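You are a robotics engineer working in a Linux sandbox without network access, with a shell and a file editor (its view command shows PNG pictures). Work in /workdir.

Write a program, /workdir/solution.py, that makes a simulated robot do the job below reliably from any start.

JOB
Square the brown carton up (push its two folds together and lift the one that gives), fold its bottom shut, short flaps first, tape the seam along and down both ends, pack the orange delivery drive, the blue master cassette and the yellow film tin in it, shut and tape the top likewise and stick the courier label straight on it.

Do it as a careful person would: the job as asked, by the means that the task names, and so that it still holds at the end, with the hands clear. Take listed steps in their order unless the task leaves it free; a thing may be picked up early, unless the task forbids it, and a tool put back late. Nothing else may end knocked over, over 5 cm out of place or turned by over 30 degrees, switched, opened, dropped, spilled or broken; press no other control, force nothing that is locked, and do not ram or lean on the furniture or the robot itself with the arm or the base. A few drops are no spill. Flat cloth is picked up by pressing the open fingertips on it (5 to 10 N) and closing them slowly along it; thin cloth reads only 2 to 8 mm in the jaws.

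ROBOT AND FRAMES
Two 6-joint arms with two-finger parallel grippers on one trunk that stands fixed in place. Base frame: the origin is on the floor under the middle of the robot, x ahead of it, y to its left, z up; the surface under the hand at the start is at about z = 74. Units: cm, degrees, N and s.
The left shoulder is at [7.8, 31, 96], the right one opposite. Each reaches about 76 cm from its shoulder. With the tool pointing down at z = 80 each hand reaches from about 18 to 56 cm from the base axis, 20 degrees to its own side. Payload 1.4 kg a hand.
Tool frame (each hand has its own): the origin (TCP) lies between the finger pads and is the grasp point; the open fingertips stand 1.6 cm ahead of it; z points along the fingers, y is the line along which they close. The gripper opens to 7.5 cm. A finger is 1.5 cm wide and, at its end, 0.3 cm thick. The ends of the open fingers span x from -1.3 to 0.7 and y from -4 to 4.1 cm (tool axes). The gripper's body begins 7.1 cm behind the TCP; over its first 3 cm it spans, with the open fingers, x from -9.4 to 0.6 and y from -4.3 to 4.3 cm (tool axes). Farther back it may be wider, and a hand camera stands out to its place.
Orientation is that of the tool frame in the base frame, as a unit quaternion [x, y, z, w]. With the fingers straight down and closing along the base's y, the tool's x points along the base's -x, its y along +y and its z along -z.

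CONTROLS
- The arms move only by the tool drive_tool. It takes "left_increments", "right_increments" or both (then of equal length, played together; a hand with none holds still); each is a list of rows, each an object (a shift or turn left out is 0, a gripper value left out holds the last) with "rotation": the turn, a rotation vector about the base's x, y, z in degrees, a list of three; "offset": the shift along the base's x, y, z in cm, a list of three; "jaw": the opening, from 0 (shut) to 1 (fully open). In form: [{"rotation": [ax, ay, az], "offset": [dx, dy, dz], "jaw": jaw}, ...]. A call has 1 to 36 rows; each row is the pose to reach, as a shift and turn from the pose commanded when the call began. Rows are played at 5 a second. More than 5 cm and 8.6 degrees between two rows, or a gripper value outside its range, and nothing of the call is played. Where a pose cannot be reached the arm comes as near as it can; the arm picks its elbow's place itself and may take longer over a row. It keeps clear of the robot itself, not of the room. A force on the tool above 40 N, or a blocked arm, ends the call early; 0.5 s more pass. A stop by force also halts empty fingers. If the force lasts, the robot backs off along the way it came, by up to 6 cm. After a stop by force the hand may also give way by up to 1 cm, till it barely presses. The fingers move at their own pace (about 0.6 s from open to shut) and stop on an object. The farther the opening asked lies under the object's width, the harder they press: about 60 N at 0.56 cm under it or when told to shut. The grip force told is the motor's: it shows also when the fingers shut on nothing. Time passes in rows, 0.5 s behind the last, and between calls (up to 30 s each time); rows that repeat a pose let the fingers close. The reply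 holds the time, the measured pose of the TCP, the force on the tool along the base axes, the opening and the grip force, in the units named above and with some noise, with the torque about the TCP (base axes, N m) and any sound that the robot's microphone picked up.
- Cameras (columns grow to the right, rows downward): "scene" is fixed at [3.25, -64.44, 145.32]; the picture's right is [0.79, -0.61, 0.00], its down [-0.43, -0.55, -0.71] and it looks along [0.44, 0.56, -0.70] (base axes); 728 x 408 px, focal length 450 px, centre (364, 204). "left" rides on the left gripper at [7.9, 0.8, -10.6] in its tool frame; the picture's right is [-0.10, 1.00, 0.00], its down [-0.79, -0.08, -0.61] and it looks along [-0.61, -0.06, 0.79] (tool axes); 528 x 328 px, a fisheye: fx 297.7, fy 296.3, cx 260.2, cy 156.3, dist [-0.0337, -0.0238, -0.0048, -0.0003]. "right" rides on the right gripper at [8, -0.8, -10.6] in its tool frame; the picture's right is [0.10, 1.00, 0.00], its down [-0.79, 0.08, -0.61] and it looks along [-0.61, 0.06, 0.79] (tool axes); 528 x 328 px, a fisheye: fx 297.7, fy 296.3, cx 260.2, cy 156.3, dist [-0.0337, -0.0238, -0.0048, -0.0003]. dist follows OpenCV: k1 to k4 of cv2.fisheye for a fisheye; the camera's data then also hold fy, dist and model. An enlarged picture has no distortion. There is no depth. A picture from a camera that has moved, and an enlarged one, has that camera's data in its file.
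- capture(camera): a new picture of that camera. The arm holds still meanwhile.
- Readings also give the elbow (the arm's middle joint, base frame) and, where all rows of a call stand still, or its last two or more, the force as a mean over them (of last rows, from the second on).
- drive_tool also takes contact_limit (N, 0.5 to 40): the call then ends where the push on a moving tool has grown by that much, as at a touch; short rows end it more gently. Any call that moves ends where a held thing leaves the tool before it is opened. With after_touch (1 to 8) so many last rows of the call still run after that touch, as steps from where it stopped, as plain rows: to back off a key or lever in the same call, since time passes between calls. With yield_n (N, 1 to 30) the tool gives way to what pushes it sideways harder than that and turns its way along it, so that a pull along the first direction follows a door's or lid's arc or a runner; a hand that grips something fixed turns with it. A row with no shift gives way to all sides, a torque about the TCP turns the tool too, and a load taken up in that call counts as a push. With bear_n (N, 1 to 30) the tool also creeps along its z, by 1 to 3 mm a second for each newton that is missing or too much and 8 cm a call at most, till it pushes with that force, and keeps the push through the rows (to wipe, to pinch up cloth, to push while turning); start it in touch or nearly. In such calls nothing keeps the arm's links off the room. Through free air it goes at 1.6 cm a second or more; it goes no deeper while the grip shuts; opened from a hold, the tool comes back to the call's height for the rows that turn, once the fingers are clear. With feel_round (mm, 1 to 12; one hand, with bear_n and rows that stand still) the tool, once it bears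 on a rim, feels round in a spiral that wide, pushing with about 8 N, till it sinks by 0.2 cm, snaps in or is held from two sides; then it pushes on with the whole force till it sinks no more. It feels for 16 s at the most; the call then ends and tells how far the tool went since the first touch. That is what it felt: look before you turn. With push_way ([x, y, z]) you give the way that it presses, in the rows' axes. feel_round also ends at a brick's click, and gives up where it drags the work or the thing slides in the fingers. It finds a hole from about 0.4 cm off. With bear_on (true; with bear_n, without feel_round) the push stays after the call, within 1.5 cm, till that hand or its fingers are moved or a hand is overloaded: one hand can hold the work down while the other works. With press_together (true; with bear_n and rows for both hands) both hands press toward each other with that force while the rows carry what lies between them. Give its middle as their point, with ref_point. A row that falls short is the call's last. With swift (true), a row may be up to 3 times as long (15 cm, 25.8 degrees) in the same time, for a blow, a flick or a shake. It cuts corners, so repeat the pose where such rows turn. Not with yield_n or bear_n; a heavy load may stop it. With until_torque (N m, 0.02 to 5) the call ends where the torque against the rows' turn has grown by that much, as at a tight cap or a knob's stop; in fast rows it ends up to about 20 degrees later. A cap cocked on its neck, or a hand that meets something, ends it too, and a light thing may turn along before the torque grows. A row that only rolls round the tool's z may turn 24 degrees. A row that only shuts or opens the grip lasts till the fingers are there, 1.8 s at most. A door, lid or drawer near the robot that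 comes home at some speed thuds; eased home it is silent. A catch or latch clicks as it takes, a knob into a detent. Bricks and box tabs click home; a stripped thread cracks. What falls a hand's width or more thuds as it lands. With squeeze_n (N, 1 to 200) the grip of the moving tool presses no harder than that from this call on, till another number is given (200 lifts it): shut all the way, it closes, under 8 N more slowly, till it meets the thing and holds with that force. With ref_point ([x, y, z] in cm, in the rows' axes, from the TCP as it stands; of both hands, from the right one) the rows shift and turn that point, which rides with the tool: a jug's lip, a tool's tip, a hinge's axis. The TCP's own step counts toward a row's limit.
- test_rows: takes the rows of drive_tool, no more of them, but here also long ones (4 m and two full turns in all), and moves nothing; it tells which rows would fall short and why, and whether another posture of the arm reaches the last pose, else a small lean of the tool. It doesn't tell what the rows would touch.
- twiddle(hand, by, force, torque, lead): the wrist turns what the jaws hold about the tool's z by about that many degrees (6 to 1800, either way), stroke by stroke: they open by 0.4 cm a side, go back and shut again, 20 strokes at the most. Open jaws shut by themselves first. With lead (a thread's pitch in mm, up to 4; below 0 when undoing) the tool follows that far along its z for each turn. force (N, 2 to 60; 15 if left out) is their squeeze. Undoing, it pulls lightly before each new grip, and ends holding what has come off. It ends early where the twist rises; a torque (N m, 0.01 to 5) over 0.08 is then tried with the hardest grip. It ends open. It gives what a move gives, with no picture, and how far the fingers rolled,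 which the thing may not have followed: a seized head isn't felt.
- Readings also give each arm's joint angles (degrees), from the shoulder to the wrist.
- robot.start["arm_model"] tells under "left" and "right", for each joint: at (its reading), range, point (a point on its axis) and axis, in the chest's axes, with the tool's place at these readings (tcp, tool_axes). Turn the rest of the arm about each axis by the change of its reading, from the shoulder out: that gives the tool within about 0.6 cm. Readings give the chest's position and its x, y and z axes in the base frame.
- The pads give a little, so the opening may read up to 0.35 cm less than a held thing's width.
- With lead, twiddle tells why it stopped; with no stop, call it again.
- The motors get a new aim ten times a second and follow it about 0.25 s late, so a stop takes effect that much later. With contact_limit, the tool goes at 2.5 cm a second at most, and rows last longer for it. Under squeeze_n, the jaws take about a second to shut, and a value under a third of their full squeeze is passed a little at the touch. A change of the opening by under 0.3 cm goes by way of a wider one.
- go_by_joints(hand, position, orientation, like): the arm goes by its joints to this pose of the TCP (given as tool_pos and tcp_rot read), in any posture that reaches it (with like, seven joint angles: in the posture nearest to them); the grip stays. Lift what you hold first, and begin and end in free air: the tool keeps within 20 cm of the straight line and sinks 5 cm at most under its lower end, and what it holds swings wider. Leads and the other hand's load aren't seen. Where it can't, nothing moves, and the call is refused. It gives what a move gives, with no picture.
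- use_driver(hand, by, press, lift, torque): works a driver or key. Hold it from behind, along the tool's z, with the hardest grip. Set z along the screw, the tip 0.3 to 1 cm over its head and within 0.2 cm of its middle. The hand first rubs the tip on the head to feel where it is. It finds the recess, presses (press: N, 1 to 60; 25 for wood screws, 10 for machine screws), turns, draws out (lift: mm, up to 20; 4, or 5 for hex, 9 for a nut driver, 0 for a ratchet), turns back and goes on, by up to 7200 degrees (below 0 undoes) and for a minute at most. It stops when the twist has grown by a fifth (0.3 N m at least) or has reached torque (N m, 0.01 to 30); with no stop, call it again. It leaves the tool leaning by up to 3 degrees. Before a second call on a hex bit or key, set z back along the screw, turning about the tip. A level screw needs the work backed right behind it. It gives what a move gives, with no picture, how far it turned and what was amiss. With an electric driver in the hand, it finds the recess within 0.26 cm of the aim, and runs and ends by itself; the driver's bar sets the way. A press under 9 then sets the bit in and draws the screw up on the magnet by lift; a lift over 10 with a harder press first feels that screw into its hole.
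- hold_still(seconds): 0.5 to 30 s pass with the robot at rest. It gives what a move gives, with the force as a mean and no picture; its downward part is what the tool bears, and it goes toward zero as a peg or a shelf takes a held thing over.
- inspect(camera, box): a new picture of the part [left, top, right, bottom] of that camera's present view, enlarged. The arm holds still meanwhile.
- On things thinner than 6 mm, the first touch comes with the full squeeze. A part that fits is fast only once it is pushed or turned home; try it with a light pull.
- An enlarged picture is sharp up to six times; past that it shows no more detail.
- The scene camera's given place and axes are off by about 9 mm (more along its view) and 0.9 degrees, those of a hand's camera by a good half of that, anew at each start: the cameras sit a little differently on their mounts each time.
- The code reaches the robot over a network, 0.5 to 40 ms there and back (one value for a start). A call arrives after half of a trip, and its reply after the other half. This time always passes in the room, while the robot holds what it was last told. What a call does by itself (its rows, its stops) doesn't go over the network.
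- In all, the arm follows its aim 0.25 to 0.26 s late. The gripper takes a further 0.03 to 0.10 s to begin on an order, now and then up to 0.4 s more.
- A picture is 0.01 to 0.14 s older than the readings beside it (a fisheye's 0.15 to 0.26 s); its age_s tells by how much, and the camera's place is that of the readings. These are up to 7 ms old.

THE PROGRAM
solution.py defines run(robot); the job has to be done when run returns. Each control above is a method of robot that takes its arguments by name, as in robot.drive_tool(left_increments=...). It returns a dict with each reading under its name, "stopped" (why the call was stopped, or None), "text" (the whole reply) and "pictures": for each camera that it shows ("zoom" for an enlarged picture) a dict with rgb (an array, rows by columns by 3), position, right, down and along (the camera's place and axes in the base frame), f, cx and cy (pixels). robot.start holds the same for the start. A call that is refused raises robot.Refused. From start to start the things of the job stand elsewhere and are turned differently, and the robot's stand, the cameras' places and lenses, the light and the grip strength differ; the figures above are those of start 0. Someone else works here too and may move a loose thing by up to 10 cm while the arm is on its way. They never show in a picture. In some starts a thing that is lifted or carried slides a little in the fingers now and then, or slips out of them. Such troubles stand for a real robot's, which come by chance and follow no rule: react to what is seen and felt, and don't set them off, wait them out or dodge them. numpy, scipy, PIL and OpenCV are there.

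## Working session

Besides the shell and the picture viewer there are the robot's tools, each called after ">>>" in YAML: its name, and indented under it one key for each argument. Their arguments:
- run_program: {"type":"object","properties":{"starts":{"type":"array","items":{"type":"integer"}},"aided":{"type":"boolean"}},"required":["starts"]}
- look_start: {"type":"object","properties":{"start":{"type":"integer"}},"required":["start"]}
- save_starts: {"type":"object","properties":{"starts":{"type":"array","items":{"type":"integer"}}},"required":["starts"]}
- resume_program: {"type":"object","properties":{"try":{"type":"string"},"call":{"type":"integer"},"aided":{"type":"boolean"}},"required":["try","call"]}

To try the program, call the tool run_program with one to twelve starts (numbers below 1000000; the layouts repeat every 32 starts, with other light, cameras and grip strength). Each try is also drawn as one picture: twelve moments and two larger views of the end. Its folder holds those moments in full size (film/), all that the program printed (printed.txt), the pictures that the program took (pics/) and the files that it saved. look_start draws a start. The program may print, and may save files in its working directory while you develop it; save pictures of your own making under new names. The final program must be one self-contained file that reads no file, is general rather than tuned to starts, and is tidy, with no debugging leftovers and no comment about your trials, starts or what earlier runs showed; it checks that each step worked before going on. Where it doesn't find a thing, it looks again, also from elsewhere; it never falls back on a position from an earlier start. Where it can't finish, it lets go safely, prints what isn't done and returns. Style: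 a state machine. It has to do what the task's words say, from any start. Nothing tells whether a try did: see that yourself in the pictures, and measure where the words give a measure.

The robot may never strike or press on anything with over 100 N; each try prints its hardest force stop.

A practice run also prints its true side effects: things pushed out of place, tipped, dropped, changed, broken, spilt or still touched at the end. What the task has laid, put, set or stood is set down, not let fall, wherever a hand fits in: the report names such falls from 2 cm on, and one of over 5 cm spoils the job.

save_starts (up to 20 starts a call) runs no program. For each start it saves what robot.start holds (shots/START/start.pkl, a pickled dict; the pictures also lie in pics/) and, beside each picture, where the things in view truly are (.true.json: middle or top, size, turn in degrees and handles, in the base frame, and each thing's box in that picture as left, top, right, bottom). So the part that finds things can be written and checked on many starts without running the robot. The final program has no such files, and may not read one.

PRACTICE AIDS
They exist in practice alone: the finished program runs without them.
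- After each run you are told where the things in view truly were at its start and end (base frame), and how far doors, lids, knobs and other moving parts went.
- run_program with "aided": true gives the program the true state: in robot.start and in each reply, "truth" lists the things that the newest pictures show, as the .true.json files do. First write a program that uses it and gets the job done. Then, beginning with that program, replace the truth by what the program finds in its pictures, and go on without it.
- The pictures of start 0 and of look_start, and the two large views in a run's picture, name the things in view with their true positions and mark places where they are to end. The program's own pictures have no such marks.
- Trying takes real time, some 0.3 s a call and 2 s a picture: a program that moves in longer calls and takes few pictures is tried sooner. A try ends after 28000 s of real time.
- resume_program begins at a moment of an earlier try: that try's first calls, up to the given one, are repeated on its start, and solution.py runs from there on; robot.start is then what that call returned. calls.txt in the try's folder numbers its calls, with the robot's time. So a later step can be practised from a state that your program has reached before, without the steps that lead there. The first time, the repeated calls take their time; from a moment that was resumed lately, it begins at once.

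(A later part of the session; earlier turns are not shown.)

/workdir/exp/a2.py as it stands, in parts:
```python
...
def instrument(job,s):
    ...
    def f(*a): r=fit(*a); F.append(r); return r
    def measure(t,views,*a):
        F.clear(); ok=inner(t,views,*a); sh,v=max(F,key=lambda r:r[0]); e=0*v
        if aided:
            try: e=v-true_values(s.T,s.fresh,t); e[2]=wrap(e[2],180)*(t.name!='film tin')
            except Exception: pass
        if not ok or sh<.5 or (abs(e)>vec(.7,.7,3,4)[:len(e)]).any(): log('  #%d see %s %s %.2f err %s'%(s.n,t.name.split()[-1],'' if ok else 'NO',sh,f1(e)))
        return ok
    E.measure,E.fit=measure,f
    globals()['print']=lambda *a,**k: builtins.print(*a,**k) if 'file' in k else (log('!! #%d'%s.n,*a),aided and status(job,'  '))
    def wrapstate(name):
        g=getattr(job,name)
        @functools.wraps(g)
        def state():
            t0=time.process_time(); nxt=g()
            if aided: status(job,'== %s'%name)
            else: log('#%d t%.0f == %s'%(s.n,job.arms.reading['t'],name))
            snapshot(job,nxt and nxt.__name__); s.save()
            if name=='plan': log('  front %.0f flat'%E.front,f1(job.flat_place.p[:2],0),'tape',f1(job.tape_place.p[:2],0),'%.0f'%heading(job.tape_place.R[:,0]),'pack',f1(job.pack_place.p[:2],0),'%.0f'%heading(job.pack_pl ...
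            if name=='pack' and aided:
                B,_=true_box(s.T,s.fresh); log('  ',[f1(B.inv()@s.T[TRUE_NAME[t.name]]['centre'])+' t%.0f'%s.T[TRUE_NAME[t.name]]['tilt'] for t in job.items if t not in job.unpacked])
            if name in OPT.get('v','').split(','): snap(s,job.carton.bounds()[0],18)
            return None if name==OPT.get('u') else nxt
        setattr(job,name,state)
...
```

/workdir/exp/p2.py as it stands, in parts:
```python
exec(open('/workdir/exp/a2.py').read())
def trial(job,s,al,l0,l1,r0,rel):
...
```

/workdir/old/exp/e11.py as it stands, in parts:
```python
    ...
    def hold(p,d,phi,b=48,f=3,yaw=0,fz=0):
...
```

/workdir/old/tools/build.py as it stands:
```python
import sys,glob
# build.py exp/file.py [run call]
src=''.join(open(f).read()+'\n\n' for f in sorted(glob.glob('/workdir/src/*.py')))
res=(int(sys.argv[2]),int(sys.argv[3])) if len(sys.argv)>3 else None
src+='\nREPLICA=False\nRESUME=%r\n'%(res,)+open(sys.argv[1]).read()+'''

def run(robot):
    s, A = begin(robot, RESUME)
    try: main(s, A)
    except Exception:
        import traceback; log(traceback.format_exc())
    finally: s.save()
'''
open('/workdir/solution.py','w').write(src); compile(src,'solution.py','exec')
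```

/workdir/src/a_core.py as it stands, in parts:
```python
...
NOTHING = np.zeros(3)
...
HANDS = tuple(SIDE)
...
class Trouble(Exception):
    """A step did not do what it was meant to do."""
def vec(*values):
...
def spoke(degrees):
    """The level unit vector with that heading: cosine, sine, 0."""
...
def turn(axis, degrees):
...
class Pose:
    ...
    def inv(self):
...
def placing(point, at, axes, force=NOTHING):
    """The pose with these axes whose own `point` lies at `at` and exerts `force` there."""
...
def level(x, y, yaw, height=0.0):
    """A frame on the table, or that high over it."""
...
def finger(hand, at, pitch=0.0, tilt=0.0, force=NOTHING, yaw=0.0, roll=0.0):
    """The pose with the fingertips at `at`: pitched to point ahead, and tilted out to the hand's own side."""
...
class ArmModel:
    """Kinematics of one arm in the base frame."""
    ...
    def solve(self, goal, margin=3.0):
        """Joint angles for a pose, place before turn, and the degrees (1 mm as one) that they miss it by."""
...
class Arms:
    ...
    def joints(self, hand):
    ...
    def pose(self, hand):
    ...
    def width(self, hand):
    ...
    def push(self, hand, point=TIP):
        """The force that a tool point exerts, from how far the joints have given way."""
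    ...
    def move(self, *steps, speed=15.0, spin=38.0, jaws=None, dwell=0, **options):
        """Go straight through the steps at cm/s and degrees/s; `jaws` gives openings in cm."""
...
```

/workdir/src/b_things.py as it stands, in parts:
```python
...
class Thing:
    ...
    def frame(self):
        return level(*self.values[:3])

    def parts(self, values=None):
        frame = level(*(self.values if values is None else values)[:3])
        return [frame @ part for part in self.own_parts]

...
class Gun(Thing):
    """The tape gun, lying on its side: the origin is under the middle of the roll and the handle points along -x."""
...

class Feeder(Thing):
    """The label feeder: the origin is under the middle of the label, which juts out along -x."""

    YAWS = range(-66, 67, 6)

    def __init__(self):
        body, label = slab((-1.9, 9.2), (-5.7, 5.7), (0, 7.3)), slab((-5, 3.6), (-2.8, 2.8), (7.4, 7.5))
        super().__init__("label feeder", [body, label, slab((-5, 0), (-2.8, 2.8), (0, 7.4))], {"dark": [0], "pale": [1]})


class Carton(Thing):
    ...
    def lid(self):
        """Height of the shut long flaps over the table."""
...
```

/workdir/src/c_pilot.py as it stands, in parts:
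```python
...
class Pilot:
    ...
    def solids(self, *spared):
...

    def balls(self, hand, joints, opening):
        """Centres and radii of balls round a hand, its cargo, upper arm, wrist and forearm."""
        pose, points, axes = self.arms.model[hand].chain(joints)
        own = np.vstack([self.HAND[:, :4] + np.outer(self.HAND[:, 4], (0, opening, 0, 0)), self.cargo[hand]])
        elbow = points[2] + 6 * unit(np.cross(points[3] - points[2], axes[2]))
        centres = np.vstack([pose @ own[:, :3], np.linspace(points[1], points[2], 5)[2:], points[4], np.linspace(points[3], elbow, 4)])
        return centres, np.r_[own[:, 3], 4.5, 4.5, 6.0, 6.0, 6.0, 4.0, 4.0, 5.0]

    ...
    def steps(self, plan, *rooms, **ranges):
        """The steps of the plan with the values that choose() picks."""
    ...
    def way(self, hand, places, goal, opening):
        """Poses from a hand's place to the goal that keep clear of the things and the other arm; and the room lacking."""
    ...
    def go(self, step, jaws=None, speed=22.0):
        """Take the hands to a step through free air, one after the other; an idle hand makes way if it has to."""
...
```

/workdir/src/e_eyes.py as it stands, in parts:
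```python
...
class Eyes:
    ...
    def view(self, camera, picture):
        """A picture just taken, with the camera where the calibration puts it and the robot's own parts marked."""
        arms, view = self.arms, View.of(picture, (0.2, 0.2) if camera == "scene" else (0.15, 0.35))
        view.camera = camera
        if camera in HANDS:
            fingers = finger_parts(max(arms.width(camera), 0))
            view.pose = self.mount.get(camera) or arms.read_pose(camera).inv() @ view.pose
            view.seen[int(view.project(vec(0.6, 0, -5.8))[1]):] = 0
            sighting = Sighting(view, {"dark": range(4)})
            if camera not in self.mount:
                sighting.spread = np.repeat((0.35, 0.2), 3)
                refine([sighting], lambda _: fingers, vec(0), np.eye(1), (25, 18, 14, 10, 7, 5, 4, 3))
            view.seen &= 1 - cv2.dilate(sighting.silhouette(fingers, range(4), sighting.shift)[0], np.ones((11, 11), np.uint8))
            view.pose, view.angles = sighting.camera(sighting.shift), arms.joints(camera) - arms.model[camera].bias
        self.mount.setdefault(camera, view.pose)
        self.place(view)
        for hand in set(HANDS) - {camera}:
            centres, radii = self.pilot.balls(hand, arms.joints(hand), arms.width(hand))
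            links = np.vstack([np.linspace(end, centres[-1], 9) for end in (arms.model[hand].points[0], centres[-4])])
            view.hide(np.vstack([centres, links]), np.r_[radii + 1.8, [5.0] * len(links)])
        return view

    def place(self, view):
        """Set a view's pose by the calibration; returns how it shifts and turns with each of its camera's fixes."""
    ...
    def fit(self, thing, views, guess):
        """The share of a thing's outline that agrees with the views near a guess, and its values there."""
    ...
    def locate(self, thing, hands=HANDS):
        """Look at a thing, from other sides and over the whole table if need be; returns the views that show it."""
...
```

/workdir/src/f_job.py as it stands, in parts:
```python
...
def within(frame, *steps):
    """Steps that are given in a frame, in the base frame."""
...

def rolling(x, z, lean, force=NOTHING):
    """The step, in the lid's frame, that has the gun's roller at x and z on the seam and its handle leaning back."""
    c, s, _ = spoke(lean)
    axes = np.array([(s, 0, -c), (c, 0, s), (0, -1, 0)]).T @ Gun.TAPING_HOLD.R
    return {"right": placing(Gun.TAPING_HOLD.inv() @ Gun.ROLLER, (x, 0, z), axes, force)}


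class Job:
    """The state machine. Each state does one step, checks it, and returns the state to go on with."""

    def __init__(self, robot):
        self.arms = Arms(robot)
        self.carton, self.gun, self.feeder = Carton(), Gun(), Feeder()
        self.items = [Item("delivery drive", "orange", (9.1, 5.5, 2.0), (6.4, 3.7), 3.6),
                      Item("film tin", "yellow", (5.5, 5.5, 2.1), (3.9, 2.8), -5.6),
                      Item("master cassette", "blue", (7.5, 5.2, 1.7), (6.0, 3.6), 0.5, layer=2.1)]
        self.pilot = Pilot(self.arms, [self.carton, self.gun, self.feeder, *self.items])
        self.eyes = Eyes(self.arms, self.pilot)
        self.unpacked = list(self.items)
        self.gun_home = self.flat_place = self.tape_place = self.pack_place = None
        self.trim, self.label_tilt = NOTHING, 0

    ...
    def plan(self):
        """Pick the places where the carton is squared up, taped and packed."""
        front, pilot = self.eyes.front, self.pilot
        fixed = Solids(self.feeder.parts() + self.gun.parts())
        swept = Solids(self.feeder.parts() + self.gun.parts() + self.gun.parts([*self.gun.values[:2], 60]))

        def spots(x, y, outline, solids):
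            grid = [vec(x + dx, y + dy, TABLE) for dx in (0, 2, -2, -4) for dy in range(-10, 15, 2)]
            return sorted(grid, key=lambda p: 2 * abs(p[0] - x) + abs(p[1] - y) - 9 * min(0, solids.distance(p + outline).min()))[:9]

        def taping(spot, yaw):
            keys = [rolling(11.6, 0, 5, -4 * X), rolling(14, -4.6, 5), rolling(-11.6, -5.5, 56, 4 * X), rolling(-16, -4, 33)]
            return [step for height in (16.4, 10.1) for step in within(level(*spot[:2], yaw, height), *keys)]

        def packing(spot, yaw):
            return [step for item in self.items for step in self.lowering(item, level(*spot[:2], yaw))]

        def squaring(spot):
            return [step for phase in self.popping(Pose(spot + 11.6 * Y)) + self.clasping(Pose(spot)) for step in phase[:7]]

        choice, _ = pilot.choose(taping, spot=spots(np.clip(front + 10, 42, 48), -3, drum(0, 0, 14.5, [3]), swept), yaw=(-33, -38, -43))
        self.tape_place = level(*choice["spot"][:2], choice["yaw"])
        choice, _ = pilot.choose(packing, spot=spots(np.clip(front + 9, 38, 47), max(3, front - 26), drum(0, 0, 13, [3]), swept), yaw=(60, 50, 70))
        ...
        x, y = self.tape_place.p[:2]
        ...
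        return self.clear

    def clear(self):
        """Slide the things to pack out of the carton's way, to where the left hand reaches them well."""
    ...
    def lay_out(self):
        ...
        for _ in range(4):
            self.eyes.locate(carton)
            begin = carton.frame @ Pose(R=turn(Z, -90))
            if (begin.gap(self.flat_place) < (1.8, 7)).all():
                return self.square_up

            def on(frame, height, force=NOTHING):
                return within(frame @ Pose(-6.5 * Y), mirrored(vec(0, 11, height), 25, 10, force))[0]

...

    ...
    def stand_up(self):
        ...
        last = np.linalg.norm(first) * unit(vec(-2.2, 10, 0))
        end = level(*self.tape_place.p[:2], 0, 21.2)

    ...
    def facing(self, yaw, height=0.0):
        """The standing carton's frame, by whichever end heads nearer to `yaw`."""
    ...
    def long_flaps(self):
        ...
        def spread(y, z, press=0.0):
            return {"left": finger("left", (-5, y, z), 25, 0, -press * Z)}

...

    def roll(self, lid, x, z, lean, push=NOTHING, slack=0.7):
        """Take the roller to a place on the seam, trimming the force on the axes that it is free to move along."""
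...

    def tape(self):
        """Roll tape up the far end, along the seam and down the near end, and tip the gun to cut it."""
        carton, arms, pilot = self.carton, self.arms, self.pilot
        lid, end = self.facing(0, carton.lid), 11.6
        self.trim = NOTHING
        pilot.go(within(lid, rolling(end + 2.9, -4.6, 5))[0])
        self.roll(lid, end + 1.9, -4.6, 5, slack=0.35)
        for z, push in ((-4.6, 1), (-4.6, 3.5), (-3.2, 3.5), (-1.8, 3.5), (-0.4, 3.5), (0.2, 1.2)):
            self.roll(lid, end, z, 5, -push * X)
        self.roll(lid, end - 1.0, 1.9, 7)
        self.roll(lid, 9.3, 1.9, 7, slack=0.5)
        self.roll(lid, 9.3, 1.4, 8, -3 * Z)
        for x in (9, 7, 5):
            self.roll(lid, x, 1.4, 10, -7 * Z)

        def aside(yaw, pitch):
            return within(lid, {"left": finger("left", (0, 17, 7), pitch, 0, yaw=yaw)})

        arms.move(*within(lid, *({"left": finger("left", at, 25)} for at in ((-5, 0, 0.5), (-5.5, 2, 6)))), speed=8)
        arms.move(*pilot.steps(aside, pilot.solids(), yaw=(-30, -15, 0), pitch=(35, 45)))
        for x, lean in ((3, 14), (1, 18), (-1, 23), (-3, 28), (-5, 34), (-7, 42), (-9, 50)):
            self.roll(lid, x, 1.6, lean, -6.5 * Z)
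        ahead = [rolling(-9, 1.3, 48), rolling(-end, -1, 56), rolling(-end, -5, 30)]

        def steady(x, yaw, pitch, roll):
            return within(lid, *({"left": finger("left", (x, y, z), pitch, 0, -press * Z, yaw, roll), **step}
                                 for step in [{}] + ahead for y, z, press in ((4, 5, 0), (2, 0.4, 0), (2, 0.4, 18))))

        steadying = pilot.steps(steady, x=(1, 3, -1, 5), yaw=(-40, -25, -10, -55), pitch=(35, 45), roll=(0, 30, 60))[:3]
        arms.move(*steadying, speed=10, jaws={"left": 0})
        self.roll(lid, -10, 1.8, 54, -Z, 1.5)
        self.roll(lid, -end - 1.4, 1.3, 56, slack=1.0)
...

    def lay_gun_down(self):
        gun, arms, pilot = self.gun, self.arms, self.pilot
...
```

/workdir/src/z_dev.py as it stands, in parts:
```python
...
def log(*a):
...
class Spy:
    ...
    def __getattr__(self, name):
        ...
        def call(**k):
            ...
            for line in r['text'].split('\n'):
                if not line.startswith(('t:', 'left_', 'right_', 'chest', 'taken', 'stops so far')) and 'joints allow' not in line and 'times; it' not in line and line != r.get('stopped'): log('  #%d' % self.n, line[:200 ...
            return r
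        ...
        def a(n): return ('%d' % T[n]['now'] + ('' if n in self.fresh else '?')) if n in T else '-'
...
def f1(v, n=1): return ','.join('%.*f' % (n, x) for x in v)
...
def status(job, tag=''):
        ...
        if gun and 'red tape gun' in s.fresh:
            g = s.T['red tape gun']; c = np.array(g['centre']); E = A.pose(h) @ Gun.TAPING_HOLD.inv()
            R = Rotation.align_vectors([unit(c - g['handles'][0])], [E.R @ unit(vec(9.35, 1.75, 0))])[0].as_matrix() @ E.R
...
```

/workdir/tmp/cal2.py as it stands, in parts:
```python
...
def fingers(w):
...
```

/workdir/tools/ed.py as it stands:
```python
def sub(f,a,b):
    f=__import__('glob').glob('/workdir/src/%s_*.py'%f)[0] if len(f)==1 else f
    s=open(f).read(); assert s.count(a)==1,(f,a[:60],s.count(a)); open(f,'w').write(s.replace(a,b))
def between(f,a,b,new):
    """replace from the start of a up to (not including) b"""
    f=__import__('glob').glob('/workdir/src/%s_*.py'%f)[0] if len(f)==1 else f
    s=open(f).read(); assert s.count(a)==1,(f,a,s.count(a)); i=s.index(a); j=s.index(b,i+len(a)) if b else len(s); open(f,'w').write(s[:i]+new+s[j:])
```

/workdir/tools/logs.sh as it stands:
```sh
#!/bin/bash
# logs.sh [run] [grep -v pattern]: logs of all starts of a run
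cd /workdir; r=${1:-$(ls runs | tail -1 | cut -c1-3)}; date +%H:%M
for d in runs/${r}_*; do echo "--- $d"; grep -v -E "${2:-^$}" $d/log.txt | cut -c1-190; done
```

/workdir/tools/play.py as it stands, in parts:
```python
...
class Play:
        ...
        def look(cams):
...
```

```bash
cd /workdir && tools/logs.sh
```

```text
07:46
--- runs/059_start2
2 10.1,-0.7,-8.7 -9.9,2.8,-7.4 box 42.5,-7.1,81.4 y-3 r-1 p93 th90 bot 6/6?/1/1 top 0/0/1/0
4 10.1,-0.9,-8.6 -10.0,2.8,-7.3 box 42.8,-6.4,82.7 y-4 r-1 p100 th90 bot 6/6?/1/1 top 0/0/1/0
6 10.1,-1.0,-8.6 -9.9,2.9,-7.4 box 43.1,-5.8,83.9 y-3 r-1 p107 th90 bot 6/6?/1/1 top 0/0/1/0
8 10.1,-1.1,-8.4 -10.0,2.8,-7.3 box 43.1,-5.2,85.0 y-3 r-0 p115 th88 bot 6/6?/1/1 top 0/0/1/0
10 10.1,-0.8,-8.8 -10.0,2.9,-7.2 box 43.1,-4.8,85.9 y-4 r-1 p123 th88 bot 5/6?/1/1 top 3/0/1/0
12 9.9,-0.4,-9.9 -10.1,2.9,-7.2 box 43.4,-4.4,86.9 y-3 r-4 p128 th86 bot 6/6?/1/1 top 4/0/1/0
14 9.5,0.3,-11.2 -10.2,2.9,-7.2 box 43.7,-3.9,87.7 y-2 r-7 p131 th84 bot 8/6?/1/1 top 5/0/1/0
16 6.0,-2.4,-13.6 -11.7,2.5,-7.0 box 44.4,-1.8,88.3 y-9 r-8 p143 th61 bot 0/6?/1/1 top 1/0/1/0
18 5.9,-2.4,-13.6 -11.8,2.5,-7.0 box 44.4,-1.8,88.3 y-9 r-8 p143 th61 bot 0/6?/1/1 top 1/0/1/0
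20 5.9,-2.4,-13.6 -11.8,2.5,-7.0 box 44.4,-1.8,88.3 y-9 r-8 p143 th61 bot 0/6?/1/1 top 1/0/1/0
```

```bash
cd /workdir
python3 - <<'E'
import sys; sys.path.insert(0,'tools')
from ed import *
sub('b','''        return level(*self.values[:3])

    def parts(self, values=None):
        frame = level(*(self.values if values is None else values)[:3])
''','''        return self.frame_at(self.values)

    def frame_at(self, values):
        return level(*values[:3])

    def parts(self, values=None):
        frame = self.frame_at(self.values if values is None else values)
''')
sub('b','''class Feeder(Thing):''','''class HeldGun(Gun):
    """The gun in the hand at `tool`. Its values tell how far it has slid and turned between the fingers."""

    def __init__(self, tool):
        super().__init__()
        self.tool, self.values = tool, np.zeros(3)

    def frame_at(self, values):
        return self.tool @ self.TAPING_HOLD.inv() @ placing(self.GRIP, self.GRIP + (values[0], 0, values[1]), turn(Y, values[2]))


class Feeder(Thing):''')
sub('c','''    def balls(self, hand, joints, opening):''','''    def balls(self, hand, joints, opening, laden=True):''')
sub('c','''(0, opening, 0, 0)), self.cargo[hand]])''','''(0, opening, 0, 0))] + [self.cargo[hand]] * laden)''')
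sub('e','''arms.joints(hand), arms.width(hand))''','''arms.joints(hand), arms.width(hand), laden=False)''')
between('f','def rolling(','class Job:','''class Taper:
    """Guides the gun's roller over the carton. In the lid's frame x runs along the seam, away from the robot."""

    END = 11.6  # x of the roller's axis when it touches an end wall

    def __init__(self, eyes, lid):
        self.eyes, self.arms, self.lid = eyes, eyes.arms, lid
        self.hold, self.trim = Gun.TAPING_HOLD, NOTHING

    def step(self, x, z, lean, force=NOTHING):
        """The step that has the roller at x and z on the seam and the handle leaning back."""
        c, s, _ = spoke(lean)
        axes = np.array([(s, 0, -c), (c, 0, s), (0, -1, 0)]).T @ self.hold.R
        return {"right": self.lid @ placing(self.hold.inv() @ Gun.ROLLER, (x, 0, z), axes, force)}

    def far_steps(self):
        return [self.step(self.END + 2.9, -5, 5), self.step(self.END, -1, 5, -5 * X)]

    def near_steps(self):
        return [self.step(-9, 1.3, 50, -6 * Z), self.step(-self.END - 1.6, -1, 56), self.step(-self.END, -1, 56, 5 * X),
                self.step(-self.END, -5.5, 56, 5 * X), self.step(-self.END - 4.5, -4, 33)]

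    def steadying(self, x=1, yaw=0, tilt=35):
        """Steps that press the left fingertips on the lid, out of the other arm's way."""
        return within(self.lid, *({"left": finger("left", (x, y, z), 25, tilt, -press * Z, yaw)}
                                  for y, z, press in ((5, 4, 0), (3, 0.4, 0), (3, 0.4, 18))))

    def sight(self, views):
        """Find how the gun sits in the fingers."""
        gun = HeldGun(self.arms.pose("right"))
        share, gun.values = self.eyes.fit(gun, views, gun.values)
        if share < 0.3 or abs(gun.values[2]) > 15:
            raise Trouble("the tape gun does not sit right in the fingers")
        self.hold = gun.frame.inv() @ gun.tool

    def roll(self, x, z, lean, push=NOTHING, slack=0.7):
        """Take the roller to a place, trimming the force on the axes that it is free on; tells if tape was heard to unwind."""
        arms, free, calls = self.arms, push == 0, len(self.arms.heard)
        limit = vec(3.0, 1.0 if push.any() else 2.0, 3.0)
        for _ in range(4):
            step = self.step(x, z, lean, push + self.trim * free)
            arms.move(step, speed=5, spin=25)
            point = step["right"].point
            miss = ((x, 0, z) - self.lid.inv() @ (arms.pose("right") @ point)) * free
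            give = arms.model["right"].give(arms.joints("right"), point) @ self.lid.R
            compliance = np.radians(give.T @ (give * ArmModel.STIFFNESS[:, None]))
            self.trim = np.clip((self.trim + np.linalg.solve(compliance, miss)) * free, -limit, limit)
            if np.abs(miss[::2] if push.any() else miss).max() < slack:
                break
        if np.abs(miss[::2]).max() > slack + 1.5:
            raise Trouble("the tape gun is held up")
        return "rip" in arms.heard[calls:]

    def press(self, x, z, lean, way, forces, slack=0.7):
        """Roll to a place and press ever harder there till the tape takes; tells whether it did."""
        return any(self.roll(x, z, lean, force * way, slack) for force in forces)

    def up_far_end(self):
        end = self.END
        self.roll(end + 1.9, -5, 5, slack=0.35)
        self.roll(end, -5, 5, -X)
        laid = [self.press(end, z, 5, -X, forces) for z, forces in ((-5, (3.5, 4.5, 5.5, 6.5)), (-3, (5, 6)), (-1.2, (5, 5.5)))]
        self.roll(end, -0.4, 5, -2.5 * X)
        self.roll(end, 0.2, 5, -1.2 * X)
        self.roll(end - 1.0, 1.9, 7)
        return laid

    def along(self, xs):
        return [self.press(x, 1.5, np.interp(x, (-9, -5, 1, 9), (50, 34, 18, 8)), -Z, (7, 8.5)) for x in xs]

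    def down_near_end(self):
        end, laid = -self.END, []
        self.roll(-10, 1.8, 54, -Z, 1.5)
        self.roll(end - 1.4, 1.3, 56, slack=1.0)
        for z in (-1.0, -2.5):
            self.trim = NOTHING
            self.roll(end - 1.6, -1.0, 56, slack=0.5 if z > -2 else 3.0)
            self.roll(end - 1.4, z, 56, slack=0.5)
            laid.append(self.press(end - 0.5, z, 56, X, (2, 4, 5), 2.0))
        laid += [self.roll(end - 0.5, z, 56, 4.5 * X, 2.0) for z in (-3.5, -4.5, -5.5)]
        for lean in (48, 42, 37, 32):
            self.roll(end - 0.5, -5.4, lean, 3 * X, 3.0)
            if self.arms.heard[-1] == "snap":
                break
        self.arms.move(self.near_steps()[-1], speed=6)
        return laid


''')
between('f','    def roll(self, lid,','    def lay_gun_down','''    def tape(self):
        """Roll tape up the far end, along the seam and down the near end, and tip the gun to cut it."""
        carton, arms, pilot = self.carton, self.arms, self.pilot
        taper = Taper(self.eyes, self.facing(0, carton.lid))
        pilot.go(taper.far_steps()[0])
        views = self.eyes.look(["scene", *HANDS])
        self.eyes.measure(carton, views[:1])
        taper.lid = lid = self.facing(0, carton.lid)
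        taper.sight(views)
        print(taper.up_far_end())
        taper.roll(9.3, 1.9, 7, slack=0.5)
        taper.roll(9.3, 1.4, 8, -3 * Z)
        print(taper.along((9.2, 7.2, 5.2)))

        def aside(yaw, pitch):
            return within(lid, {"left": finger("left", (0, 17, 7), pitch, 0, yaw=yaw)})

        arms.move(*within(lid, *({"left": finger("left", at, pitch)} for at, pitch in (((-5, 0, 0.5), 33), ((-6, 2, 3), 40), ((-6, 9, 3), 40)))), speed=8)
        arms.move(*pilot.steps(aside, pilot.solids(), yaw=(-30, -15, 0), pitch=(35, 45)))
        print(taper.along(np.linspace(3.1, -9, 7)))

        def steady(**values):
            return [{**left, **right} for right in [{}] + taper.near_steps() for left in taper.steadying(**values)]

        steadying = pilot.steps(steady, x=(1, 3, -1, 5), yaw=(0, -20, 20), tilt=(35, 28, 42))[:3]
        arms.move(*steadying, speed=10, jaws={"left": 0})
        print(taper.down_near_end())
        arms.move(*steadying[::-1], speed=10)
        return self.lay_gun_down

''')
between('f','        def taping(spot, yaw):','        def packing','''        def taping(spot, yaw):
            tapers = [Taper(self.eyes, level(*spot[:2], yaw, height)) for height in (16.4, 10.1)]
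            return [step for taper in tapers for step in
                    taper.far_steps() + [{**taper.steadying()[-1], **step} for step in taper.near_steps()]]

''')
sub('f','yaw=(-33, -38, -43))','yaw=(-28, -33, -23))')
sub('f','self.trim, self.label_tilt = NOTHING, 0','self.label_tilt = 0')
sub('f','''finger("left", (-5, y, z), 25, 0, -press * Z)''','''finger("left", (-5, y, z), 33, 0, -press * Z)''')
sub('f','end = level(*self.tape_place.p[:2], 0, 21.2)','end = level(*self.flat_place.p[:2], 0, 21.2)')
sub('f','''        self.eyes.locate(carton)
        return self.short_flaps

    # ---- flaps''','''        self.eyes.locate(carton)
        if abs(carton.values[3] - 90) > 25:
            raise Trouble("the carton does not stand square")
        return self.short_flaps

    # ---- flaps''')
sub('z','''            g = s.T['red tape gun']; c =''','''            t += '%s ' % (A.reading.get('heard') or ''); g = s.T['red tape gun']; c =''')
sub('z',"'taken', 'stops so far'))","'taken', 'stops so far', 'heard: rip'))")
sub('exp/a2.py','''    E.measure,E.fit=measure,f
''','''    E.measure,E.fit=measure,f
    sight=Taper.sight
    def logged(self,views):
        F.clear()
        try: sight(self,views)
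        finally: log('  #%d held gun %.2f'%(s.n,F[0][0]),f1(F[0][1]),'roller',f1(self.lid.inv()@(job.arms.pose('right')@self.hold.inv()@Gun.ROLLER))); aided and status(job,'  ')
    Taper.sight=logged
''')
sub('exp/a2.py',"aided and status(job,'  '))\n    def wrapstate","aided and ':' in str(a[0]) and 'Not done' not in a[0] and status(job,'  '))\n    def wrapstate")
E
python3 tools/build.py exp/a2.py -r=0 -v=lay_gun_down,turn_over,stick_label
```

```text
(no output)
```

>>> run_program:
  starts: [5,2,11]
  aided: true

```text
start 5: the program ran to its end; ended at 134 s after 117 calls; force stops 0; side effects: none; picture: runs/060_start5/film.png
truly, at the start (base frame, cm): orange delivery drive middle [38.9, 9.4, 75.0], turned 58.0 degrees; brown carton inside top [47.9, -6.2, 80.8], turned -93.0 degrees; blue master cassette middle [40.5, 21.5, 74.8], turned -37.0 degrees; yellow film tin middle [53.3, 9.1, 75.0], turned 163.0 degrees; courier label middle [62.1, 20.7, 81.5], turned -57.0 degrees; brown carton front bottom flap middle [44.0, -6.0, 74.2], turned to 0.0 degrees (shut 90.0, open 0.0); brown carton left bottom flap middle [44.6, -2.5, 74.8], turned to 0.0 degrees (shut 90.0, open 0.0); brown carton back bottom flap middle [43.3, -19.0, 75.0], turned to 0.0 degrees (shut 90.0, open 0.0); brown carton right bottom flap middle [43.5, -22.5, 74.4], turned to -0.0 degrees (shut 90.0, open 0.0); brown carton left wall middle [52.3, -2.9, 74.8], turned to 2.0 degrees (shut 90.0, open 0.0); brown carton back wall middle [51.4, -19.4, 75.0], turned to 178.0 degrees (shut 90.0, open 0.0); brown carton left top flap middle [60.1, -3.3, 74.8], turned to 0.0 degrees (shut 90.0, open 0.0); brown carton front top flap middle [60.3, -6.9, 74.2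], turned to 0.0 degrees (shut 90.0, open 0.0); brown carton back top flap middle [59.6, -19.8, 75.0], turned to 0.0 degrees (shut 90.0, open 0.0); brown carton right top flap middle [59.0, -23.3, 74.4], turned to -0.0 degrees (shut 90.0, open 0.0); red tape gun middle [48.1, -37.0, 76.9], turned 1.0 degrees
truly, at the end (base frame, cm): brown carton middle [42.8, 0.5, 74.2], turned -89.0 degrees; orange delivery drive middle [38.7, 33.6, 75.0], turned 61.0 degrees; brown carton inside top [38.6, 0.4, 80.8], turned -89.0 degrees; blue master cassette middle [41.1, 46.3, 74.8], turned 1.0 degrees; yellow film tin middle [49.1, 34.3, 75.0], turned 133.0 degrees; courier label middle [62.1, 20.7, 81.5], turned -57.0 degrees; brown carton left wall middle [42.7, 4.5, 76.9], turned to 21.3 degrees (shut 90.0, open 0.0); brown carton back wall middle [43.0, -11.6, 79.3], turned to 158.7 degrees (shut 90.0, open 0.0); brown carton left bottom flap middle [35.0, 4.4, 76.9], turned to -0.0 degrees (shut 90.0, open 0.0); brown carton right wall middle [43.1, -15.6, 76.6], turned to 21.3 degrees (shut 90.0, open 0.0); brown carton left top flap middle [50.5, 4.7, 76.9], turned to 0.0 degrees (shut 90.0, open 0.0); brown carton back bottom flap middle [34.9, -11.7, 79.3], turned to -0.0 degrees (shut 90.0, open 0.0); brown carton back top flap middle [51.2, -11.4, 79.3], turned to 0.0 degrees (shut 90.0, open 0.0); brown carton right bottom flap middle [35.4, -15.8, 76.5], turned to 0.0 degrees (shut 90.0, open 0.0); brown carton right top flap middle [50.9, -15.5, 76.5], turned to -0.0 degrees (shut 90.0, open 0.0); brown carton front bottom flap middle [34.7, 0.4, 74.2], turned to 1.3 degrees (shut 90.0, open 0.0)
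truly, parts that move: brown carton front bottom flap turns from 90 (shut) to 0 (open) degrees: 0 at the start, 0 to 1.3 on the way, 1.3 at the end; brown carton left bottom flap turns from 90 (shut) to 0 (open) degrees: 0 at the start, 0 to 0 on the way, -0 at the end; brown carton back bottom flap turns from 90 (shut) to 0 (open) degrees: 0 at the start, 0 to 0 on the way, -0 at the end; brown carton right bottom flap turns from 90 (shut) to 0 (open) degrees: -0 at the start, -0 to 0.1 on the way, 0 at the end; brown carton left wall turns from 90 (shut) to 0 (open) degrees: 2 at the start, 2 to 21.3 on the way, 21.3 at the end; brown carton back wall turns from 90 (shut) to 0 (open) degrees: 178 at the start, 158.7 to 178 on the way, 158.7 at the end; brown carton left top flap turns from 90 (shut) to 0 (open) degrees: 0 at the start, 0 to 0 on the way, 0 at the end; brown carton front top flap turns from 90 (shut) to 0 (open) degrees: 0 at the start, 0 to 0 on the way, 0 at the end

start 2: the program ran to its end; ended at 430 s after 309 calls; force stops 0; side effects: none; picture: runs/060_start2/film.png
truly, at the start (base frame, cm): brown carton middle [39.4, -21.0, 74.2], turned -83.0 degrees; orange delivery drive middle [31.7, -2.7, 75.0], turned -84.0 degrees; brown carton inside top [35.2, -21.5, 80.8], turned -83.0 degrees; blue master cassette middle [40.3, -2.5, 74.8], turned -101.0 degrees; yellow film tin middle [49.2, -4.3, 75.0], turned 149.0 degrees; courier label middle [57.5, 8.2, 81.5], turned -79.0 degrees; brown carton left bottom flap middle [31.3, -18.4, 74.8], turned to 0.0 degrees (shut 90.0, open 0.0); brown carton front bottom flap middle [31.3, -22.0, 74.2], turned to 0.0 degrees (shut 90.0, open 0.0); brown carton left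 wall middle [39.0, -17.5, 74.8], turned to 2.0 degrees (shut 90.0, open 0.0); brown carton back bottom flap middle [32.8, -34.9, 75.0], turned to 0.0 degrees (shut 90.0, open 0.0); brown carton left top flap middle [46.7, -16.6, 74.8], turned to 0.0 degrees (shut 90.0, open 0.0); brown carton back wall middle [40.9, -33.9, 75.0], turned to 178.0 degrees (shut 90.0, open 0.0); brown carton front top flap middle [47.5, -20.1, 74.2], turned to 0.0 degrees (shut 90.0, open 0.0); yellow t-shirt middle [47.8, 46.3, 77.2], its own corners (two of the hem, then the upper outer ends) [[45.4, 43.6, 74.1], [46.4, 49.4, 74.1], [44.9, 55.4, 74.1], [52.4, 41.6, 74.1]], the middle of its top edge [49.0, 48.0, 79.8], 20% lying open; brown carton back top flap middle [49.0, -33.0, 75.0], turned to 0.0 degrees (shut 90.0, open 0.0); carton leaflet middle [71.7, -25.0, 87.3], turned -88.0 degrees
truly, at the end (base frame, cm): brown carton middle [44.5, 1.7, 79.0], turned -129.0 degrees; orange delivery drive middle [42.6, 7.8, 76.4], turned 50.0 degrees; blue master cassette middle [44.3, 34.2, 74.8], turned -61.0 degrees; yellow film tin middle [49.8, 26.3, 75.0], turned -180.0 degrees; courier label middle [57.5, 8.2, 81.5], turned -79.0 degrees; brown carton left bottom flap middle [43.6, 10.8, 74.9], turned to 96.0 degrees (shut 90.0, open 0.0); brown carton left wall middle [45.5, 13.5, 79.0], turned to 87.0 degrees (shut 90.0, open 0.0); brown carton back bottom flap middle [36.3, 7.4, 74.2], turned to 90.6 degrees (shut 90.0, open 0.0); brown carton back wall middle [33.7, 9.5, 79.0], turned to 93.0 degrees (shut 90.0, open 0.0); brown carton left top flap middle [45.5, 13.5, 86.7], turned to 0.0 degrees (shut 90.0, open 0.0); brown carton right bottom flap middle [34.7, 0.3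, 75.2], turned to 101.0 degrees (shut 90.0, open 0.0); brown carton front top flap middle [44.6, 1.6, 87.1], turned to -0.8 degrees (shut 90.0, open 0.0); brown carton back top flap middle [33.8, 9.4, 87.1], turned to 1.3 degrees (shut 90.0, open 0.0); brown carton right wall middle [32.7, -2.4, 79.0], turned to 87.0 degrees (shut 90.0, open 0.0); brown carton right top flap middle [32.8, -2.3, 86.7], turned to 1.2 degrees (shut 90.0, open 0.0); label feeder middle [60.8, 8.8, 77.7], turned -79.0 degrees
truly, parts that move: brown carton left bottom flap turns from 90 (shut) to 0 (open) degrees: 0 at the start, 0 to 158.5 on the way, 96 at the end; brown carton front bottom flap turns from 90 (shut) to 0 (open) degrees: 0 at the start, -2.4 to 90.8 on the way, 90.6 at the end; brown carton left wall turns from 90 (shut) to 0 (open) degrees: 2 at the start, 2 to 104.3 on the way, 87 at the end; brown carton back bottom flap turns from 90 (shut) to 0 (open) degrees: 0 at the start, -3.3 to 90.9 on the way, 90.6 at the end; brown carton left top flap turns from 90 (shut) to 0 (open) degrees: 0 at the start, 0 to 0 on the way, 0 at the end; brown carton back wall turns from 90 (shut) to 0 (open) degrees: 178 at the start, 75.7 to 178 on the way, 93 at the end; brown carton front top flap turns from 90 (shut) to 0 (open) degrees: 0 at the start, -1.6 to 2.7 on the way, -0.8 at the end; brown carton back top flap turns from 90 (shut) to 0 (open) degrees: 0 at the start, -0.2 to 3.5 on the way, 1.3 at the end

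start 11: the program ran to its end; ended at 467 s after 371 calls; force stops 0; side effects: none; picture: runs/060_start11/film.png
truly, at the start (base frame, cm): brown carton middle [41.5, -15.3, 74.2], turned -105.0 degrees; orange delivery drive middle [35.2, 14.0, 75.0], turned -151.0 degrees; brown carton inside top [37.5, -14.3, 80.8], turned -105.0 degrees; blue master cassette middle [47.7, 6.1, 74.8], turned -114.0 degrees; yellow film tin middle [41.0, 24.3, 75.0], turned -63.0 degrees; courier label middle [62.8, 13.0, 81.5], turned -50.0 degrees; brown carton back bottom flap middle [30.4, -25.8, 75.0], turned to 0.0 degrees (shut 90.0, open 0.0); brown carton front bottom flap middle [33.7, -13.3, 74.2], turned to 0.0 degrees (shut 90.0, open 0.0); brown carton back wall middle [38.3, -27.9, 75.0], turned to 178.0 degrees (shut 90.0, open 0.0); brown carton left bottom flap middle [34.9, -10.0, 74.8], turned to 0.0 degrees (shut 90.0, open 0.0); brown carton left wall middle [42.4, -11.9, 74.8], turned to 2.0 degrees (shut 90.0, open 0.0); brown carton right bottom flap middle [29.9, -29.3, 74.4], turned to -0.0 degrees (shut 90.0, open 0.0); brown carton right wall middle [37.4, -31.3, 74.4], turned to 2.0 degrees (shut 90.0, open 0.0); brown carton back top flap middle [46.1, -29.9, 75.0], turned to 0.0 degrees (shut 90.0, open 0.0); brown carton front top flap middle [49.4, -17.4, 74.2], turned to 0.0 degrees (shut 90.0, open 0.0); brown carton left top flap middle [49.9, -13.9, 74.8], turned to 0.0 degrees (shut 90.0, open 0.0)
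truly, at the end (base frame, cm): brown carton middle [45.1, 6.1, 84.3], turned 72.0 degrees; orange delivery drive middle [42.3, 43.1, 75.0], turned -171.0 degrees; blue master cassette middle [34.7, 31.3, 74.8], turned -81.0 degrees; yellow film tin middle [43.5, 28.4, 75.0], turned -121.0 degrees; courier label middle [62.8, 13.0, 81.5], turned -50.0 degrees; brown carton left top flap middle [39.7, 14.3, 94.5], turned to -0.0 degrees (shut 90.0, open 0.0); brown carton back top flap middle [41.5, 21.2, 84.4], turned to 1.4 degrees (shut 90.0, open 0.0); brown carton left wall middle [47.0, 11.9, 94.5], turned to 87.0 degrees (shut 90.0, open 0.0); brown carton front top flap middle [37.4, 8.7, 84.3], turned to 1.3 degrees (shut 90.0, open 0.0); brown carton back wall middle [49.3, 18.7, 84.4], turned to 93.0 degrees (shut 90.0, open 0.0); brown carton right top flap middle [40.0, 15.3, 74.2], turned to 1.2 degrees (shut 90.0, open 0.0); brown carton front bottom flap middle [52.4, 6.4, 84.5], turned to 52.5 degrees (shut 90.0, open 0.0); brown carton back bottom flap middle [55.0, 14.1, 84.2], turned to 52.4 degrees (shut 90.0, open 0.0); brown carton right wall middle [47.4, 12.9, 74.2], turned to 87.0 degrees (shut 90.0, open 0.0); brown carton right bottom flap middle [51.6, 11.5, 77.5], turned to 88.6 degrees (shut 90.0, open 0.0); label feeder middle [65.3, 15.1, 77.7], turned -50.0 degrees
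truly, parts that move: brown carton back bottom flap turns from 90 (shut) to 0 (open) degrees: 0 at the start, -2.7 to 90.8 on the way, 52.4 at the end; brown carton front bottom flap turns from 90 (shut) to 0 (open) degrees: 0 at the start, -1.5 to 90.8 on the way, 52.5 at the end; brown carton back wall turns from 90 (shut) to 0 (open) degrees: 178 at the start, 75.4 to 178 on the way, 93 at the end; brown carton left bottom flap turns from 90 (shut) to 0 (open) degrees: 0 at the start, 0 to 157.9 on the way, 88.6 at the end; brown carton left wall turns from 90 (shut) to 0 (open) degrees: 2 at the start, 2 to 104.6 on the way, 87 at the end; brown carton right bottom flap turns from 90 (shut) to 0 (open) degrees: -0 at the start, -0 to 157.8 on the way, 88.6 at the end; brown carton right wall turns from 90 (shut) to 0 (open) degrees: 2 at the start, 2 to 104.6 on the way, 87 at the end; brown carton back top flap turns from 90 (shut) to 0 (open) degrees: 0 at the start, -0.4 to 2.2 on the way, 1.4 at the end
```

```bash
cd /workdir && tools/logs.sh 060 '== (survey|plan|clear|lay_out|square_up)|ROOM.*take_gun'
```

```text
08:00
--- runs/060_start11
  front 28 flat 42,-1 tape 42,-3 -28 pack 38,3 50
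#145 t179 == stand_up L[12.5,12.0,8.3] F0,0,1 w7.5| R[-10.6,13.9,8.7] F0,-1,-1 w7.5|  box 41.0,-0.9,85.4 y4 r-0 p180 th85 bot 32/52/0/-1 top 0/0/1/0
#157 t198 == short_flaps L[12.7,12.6,8.1] F0,-0,0 w7.5| R[-10.2,14.4,8.0] F-1,0,1 w7.5|  box 41.1,-1.3,85.4 y3 r-0 p-180 th87 bot 107/108/-1/-1
#178 t234 == long_flaps L[-6.4,0.2,-0.4] F1,0,-22 w3.6| R[-0.0,-10.2,5.4] F-0,-4,3 w0.0|  box 42.3,-2.4,85.4 y61 r0 p180 th87 bot 104/104/90/89
#200 t263 == take_gun L[-6.4,0.2,-0.4] F1,0,-22 w3.6|  true 38.7,-21.3,-4.7 a92|  box 42.3,-2.4,85.4 y61 r0 p180 th87 bot 103/103/90/89 top 0/0/1/0
  #205 held gun 0.55 0.6,0.1,-7.7 roller 14.7,-3.0,-5.8
#205 t272    L[-6.4,0.3,-0.4] F1,0,-22 w3.6| R[14.8,-0.6,-5.3] F-0.1,-0.5,0.7 w2.2|  true 14.4,-0.5,-5.7 a3|  box 42.2,-2.4,85.4 y61 r0 p180 th87 bot 103/102/90/89 top 0/0/1/0
!! #219 [False, False, False]
!! #227 [False, False, False]
!! #255 [False, False, False, False, False, False, False]
!! #280 [False, False, False, False, False]
#281 t346 == tape L[3.2,4.6,4.1] F-1,0,0 w0.0| R[-16.3,3.2,-3.1] F-0.7,-1.7,0.9 w2.2|  true -16.2,3.5,-3.3 a33|  box 42.2,-2.6,85.4 y61 r-0 p-180 th87 bot 96/98/50/53 top 0/0/1?/0
#295 t373 == lay_gun_down L[-14.2,3.1,6.8] F-0,0,0 w7.5| R[-6.7,-15.3,4.2] F0,-0,-0 w7.5|  box 42.2,-2.5,85.4 y61 r0 p180 th87 bot 96/98/50/53 top 0/0/1/0
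  #308 see carton  0.48 err -1.0,0.4,89.2,-2.0
  #315 see carton  0.44 err -1.0,0.6,-88.7,5.5
#315 t408 == turn_over  box 51.1,-2.2,84.3 y-179 r87 p89 th87 bot 93?/91?/52/52 top 0/1/1/1
  #330 see carton NO 0.24 err -0.1,2.8,-69.3,10.8
  #337 see carton NO 0.35 err -3.2,4.8,1.6,0.1
  #344 see carton  0.51 err -0.6,0.6,-89.5,1.9
  #363 see carton NO 0.28 err -0.7,1.7,-76.6,9.1
  #370 see carton NO 0.23 err 0.1,-1.1,-30.2,-11.4
!! #370 pack: the carton was not found
#370 t466    L[10.3,2.9,14.3] F-1,-0,-1 w7.5| R[11.5,-20.9,3.1] F-0,0,0 w7.5|  box 47.2,12.4,84.4 y-201 r87 p92 th87 bot 88?/88/52/52 top 0/1/1/1
!! #371 Not done: pack and the steps after it.
cpu 55
--- runs/060_start2
  front 24 flat 42,-9 tape 42,-3 -28 pack 38,7 50
#144 t185 == stand_up L[14.5,9.7,8.4] F0,0,0 w7.5| R[-4.8,9.7,7.7] F-0,-0,-2 w7.5|  box 40.9,-9.1,85.4 y6 r0 p180 th82 bot 27/36/-1/-2 top 0/0/1/1?
#156 t205 == short_flaps L[14.2,10.5,8.0] F1,0,1 w7.5| R[-5.0,10.1,7.1] F-0,0,-1 w7.5|  box 41.0,-9.2,85.4 y5 r0 p180 th87 bot 108/109/-1/-1 top 0/0/0/1
#177 t238 == long_flaps L[-6.1,0.6,-0.4] F0,0,-21 w3.6| R[0.1,-9.9,5.5] F-0,-4,3 w0.0|  box 42.2,-3.2,85.4 y61 r0 p180 th87 bot 104/104/90/90 top 0/0/1/0
#199 t268 == take_gun L[-6.1,0.5,-0.4] F0,0,-21 w3.6|  true 39.5,-38.1,-5.3 a90|  box 42.2,-3.2,85.4 y61 r0 p180 th87 bot 104/103/90/90 top 0/0/1/0
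  #204 see carton NO 0.20 err 3.8,-6.7,81.5,-0.4
  #204 held gun 0.50 0.7,-0.6,-2.6 roller 14.9,-0.1,-5.0
#204 t276    L[-6.1,0.5,-0.4] F0,0,-21 w3.6| R[15.0,0.0,-4.3] F-0.0,0.5,-1.2 w2.2|  true 14.8,0.5,-4.8 a5|  box 42.2,-3.2,85.4 y61 r0 p180 th87 bot 103/103/90/90 top 0/0/1?/0
!! #214 [True, False, True]
!! #222 [False, True, False]
!! #231 [True, True, True, True, True, True, True]
  #249 heard: snap
!! #250 [True, False, False, False, False]
#251 t329 == tape L[1.3,5.2,4.2] F0,-0,-0 w0.0| R[-16.4,1.2,-3.0] F-0.5,-1.0,-0.0 w2.2|  true -16.3,2.1,-3.5 a33|  box 42.2,-3.3,85.4 y62 r-0 p180 th87 bot 101/101/90/90 top 0/0/1?/0
#265 t356 == lay_gun_down L[-13.7,3.6,6.6] F-1,0,1 w7.4| R[-7.1,-14.8,4.1] F0,-0,0 w7.5|  box 42.3,-3.3,85.4 y62 r0 p180 th87 bot 101/101?/90/90 top 0/0/1/0
#278 t384 == turn_over L[-13.3,7.5,13.0] F-0,1,2 w7.5| R[-12.5,-12.1,10.7] F0,-0,-1 w7.5|  box 43.5,-3.5,79.0 y-100 r-0 p0 th87 bot 100/101/90/90 top 0/1/1/1
  #307 the left forearm leant on something, up to 5 N
  #308 left hand out of reach, approached as far as the arm can: row 1 (row 1: the arm can't take that pose from this posture; short by 0.0 cm and 3.0 degrees)
  #308 the left forearm leant on something, up to 5 N
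!! #308 pack: a pose was out of reach
#308 t430    L[3.7,-0.7,-7.6] F0,-0,-0 w6.5|  box 39.1,5.6,79.0 y-39 r-0 p-0 th87 bot 100?/101/90?/90? top 0/1/0/1
!! #309 Not done: pack and the steps after it.
cpu 37
--- runs/060_start5
  #42 see gun  0.70 err 0.3,-0.8,-1.0
  front 28 flat 42,-1 tape 42,-3 -28 pack 38,7 50
  #116 stopped: stopped in row 1 (right hand): the arm was blocked (hand on something outside); the commanded pose is now the measured one
!! #116 square_up: stopped in row 1 (right hand): the arm was blocked (hand on something outside); the commanded pose is now the measured one
#116 t134    L[16.5,-2.7,-0.0] F-0,-0,0 w0.0| R[-12.1,9.0,-0.1] F-0,-0,-0 w0.0|  box 42.9,-5.5,76.7 y1 r0 p90 th21 bot 0/0/1/0
!! #117 Not done: square_up and the steps after it.
cpu 16
```

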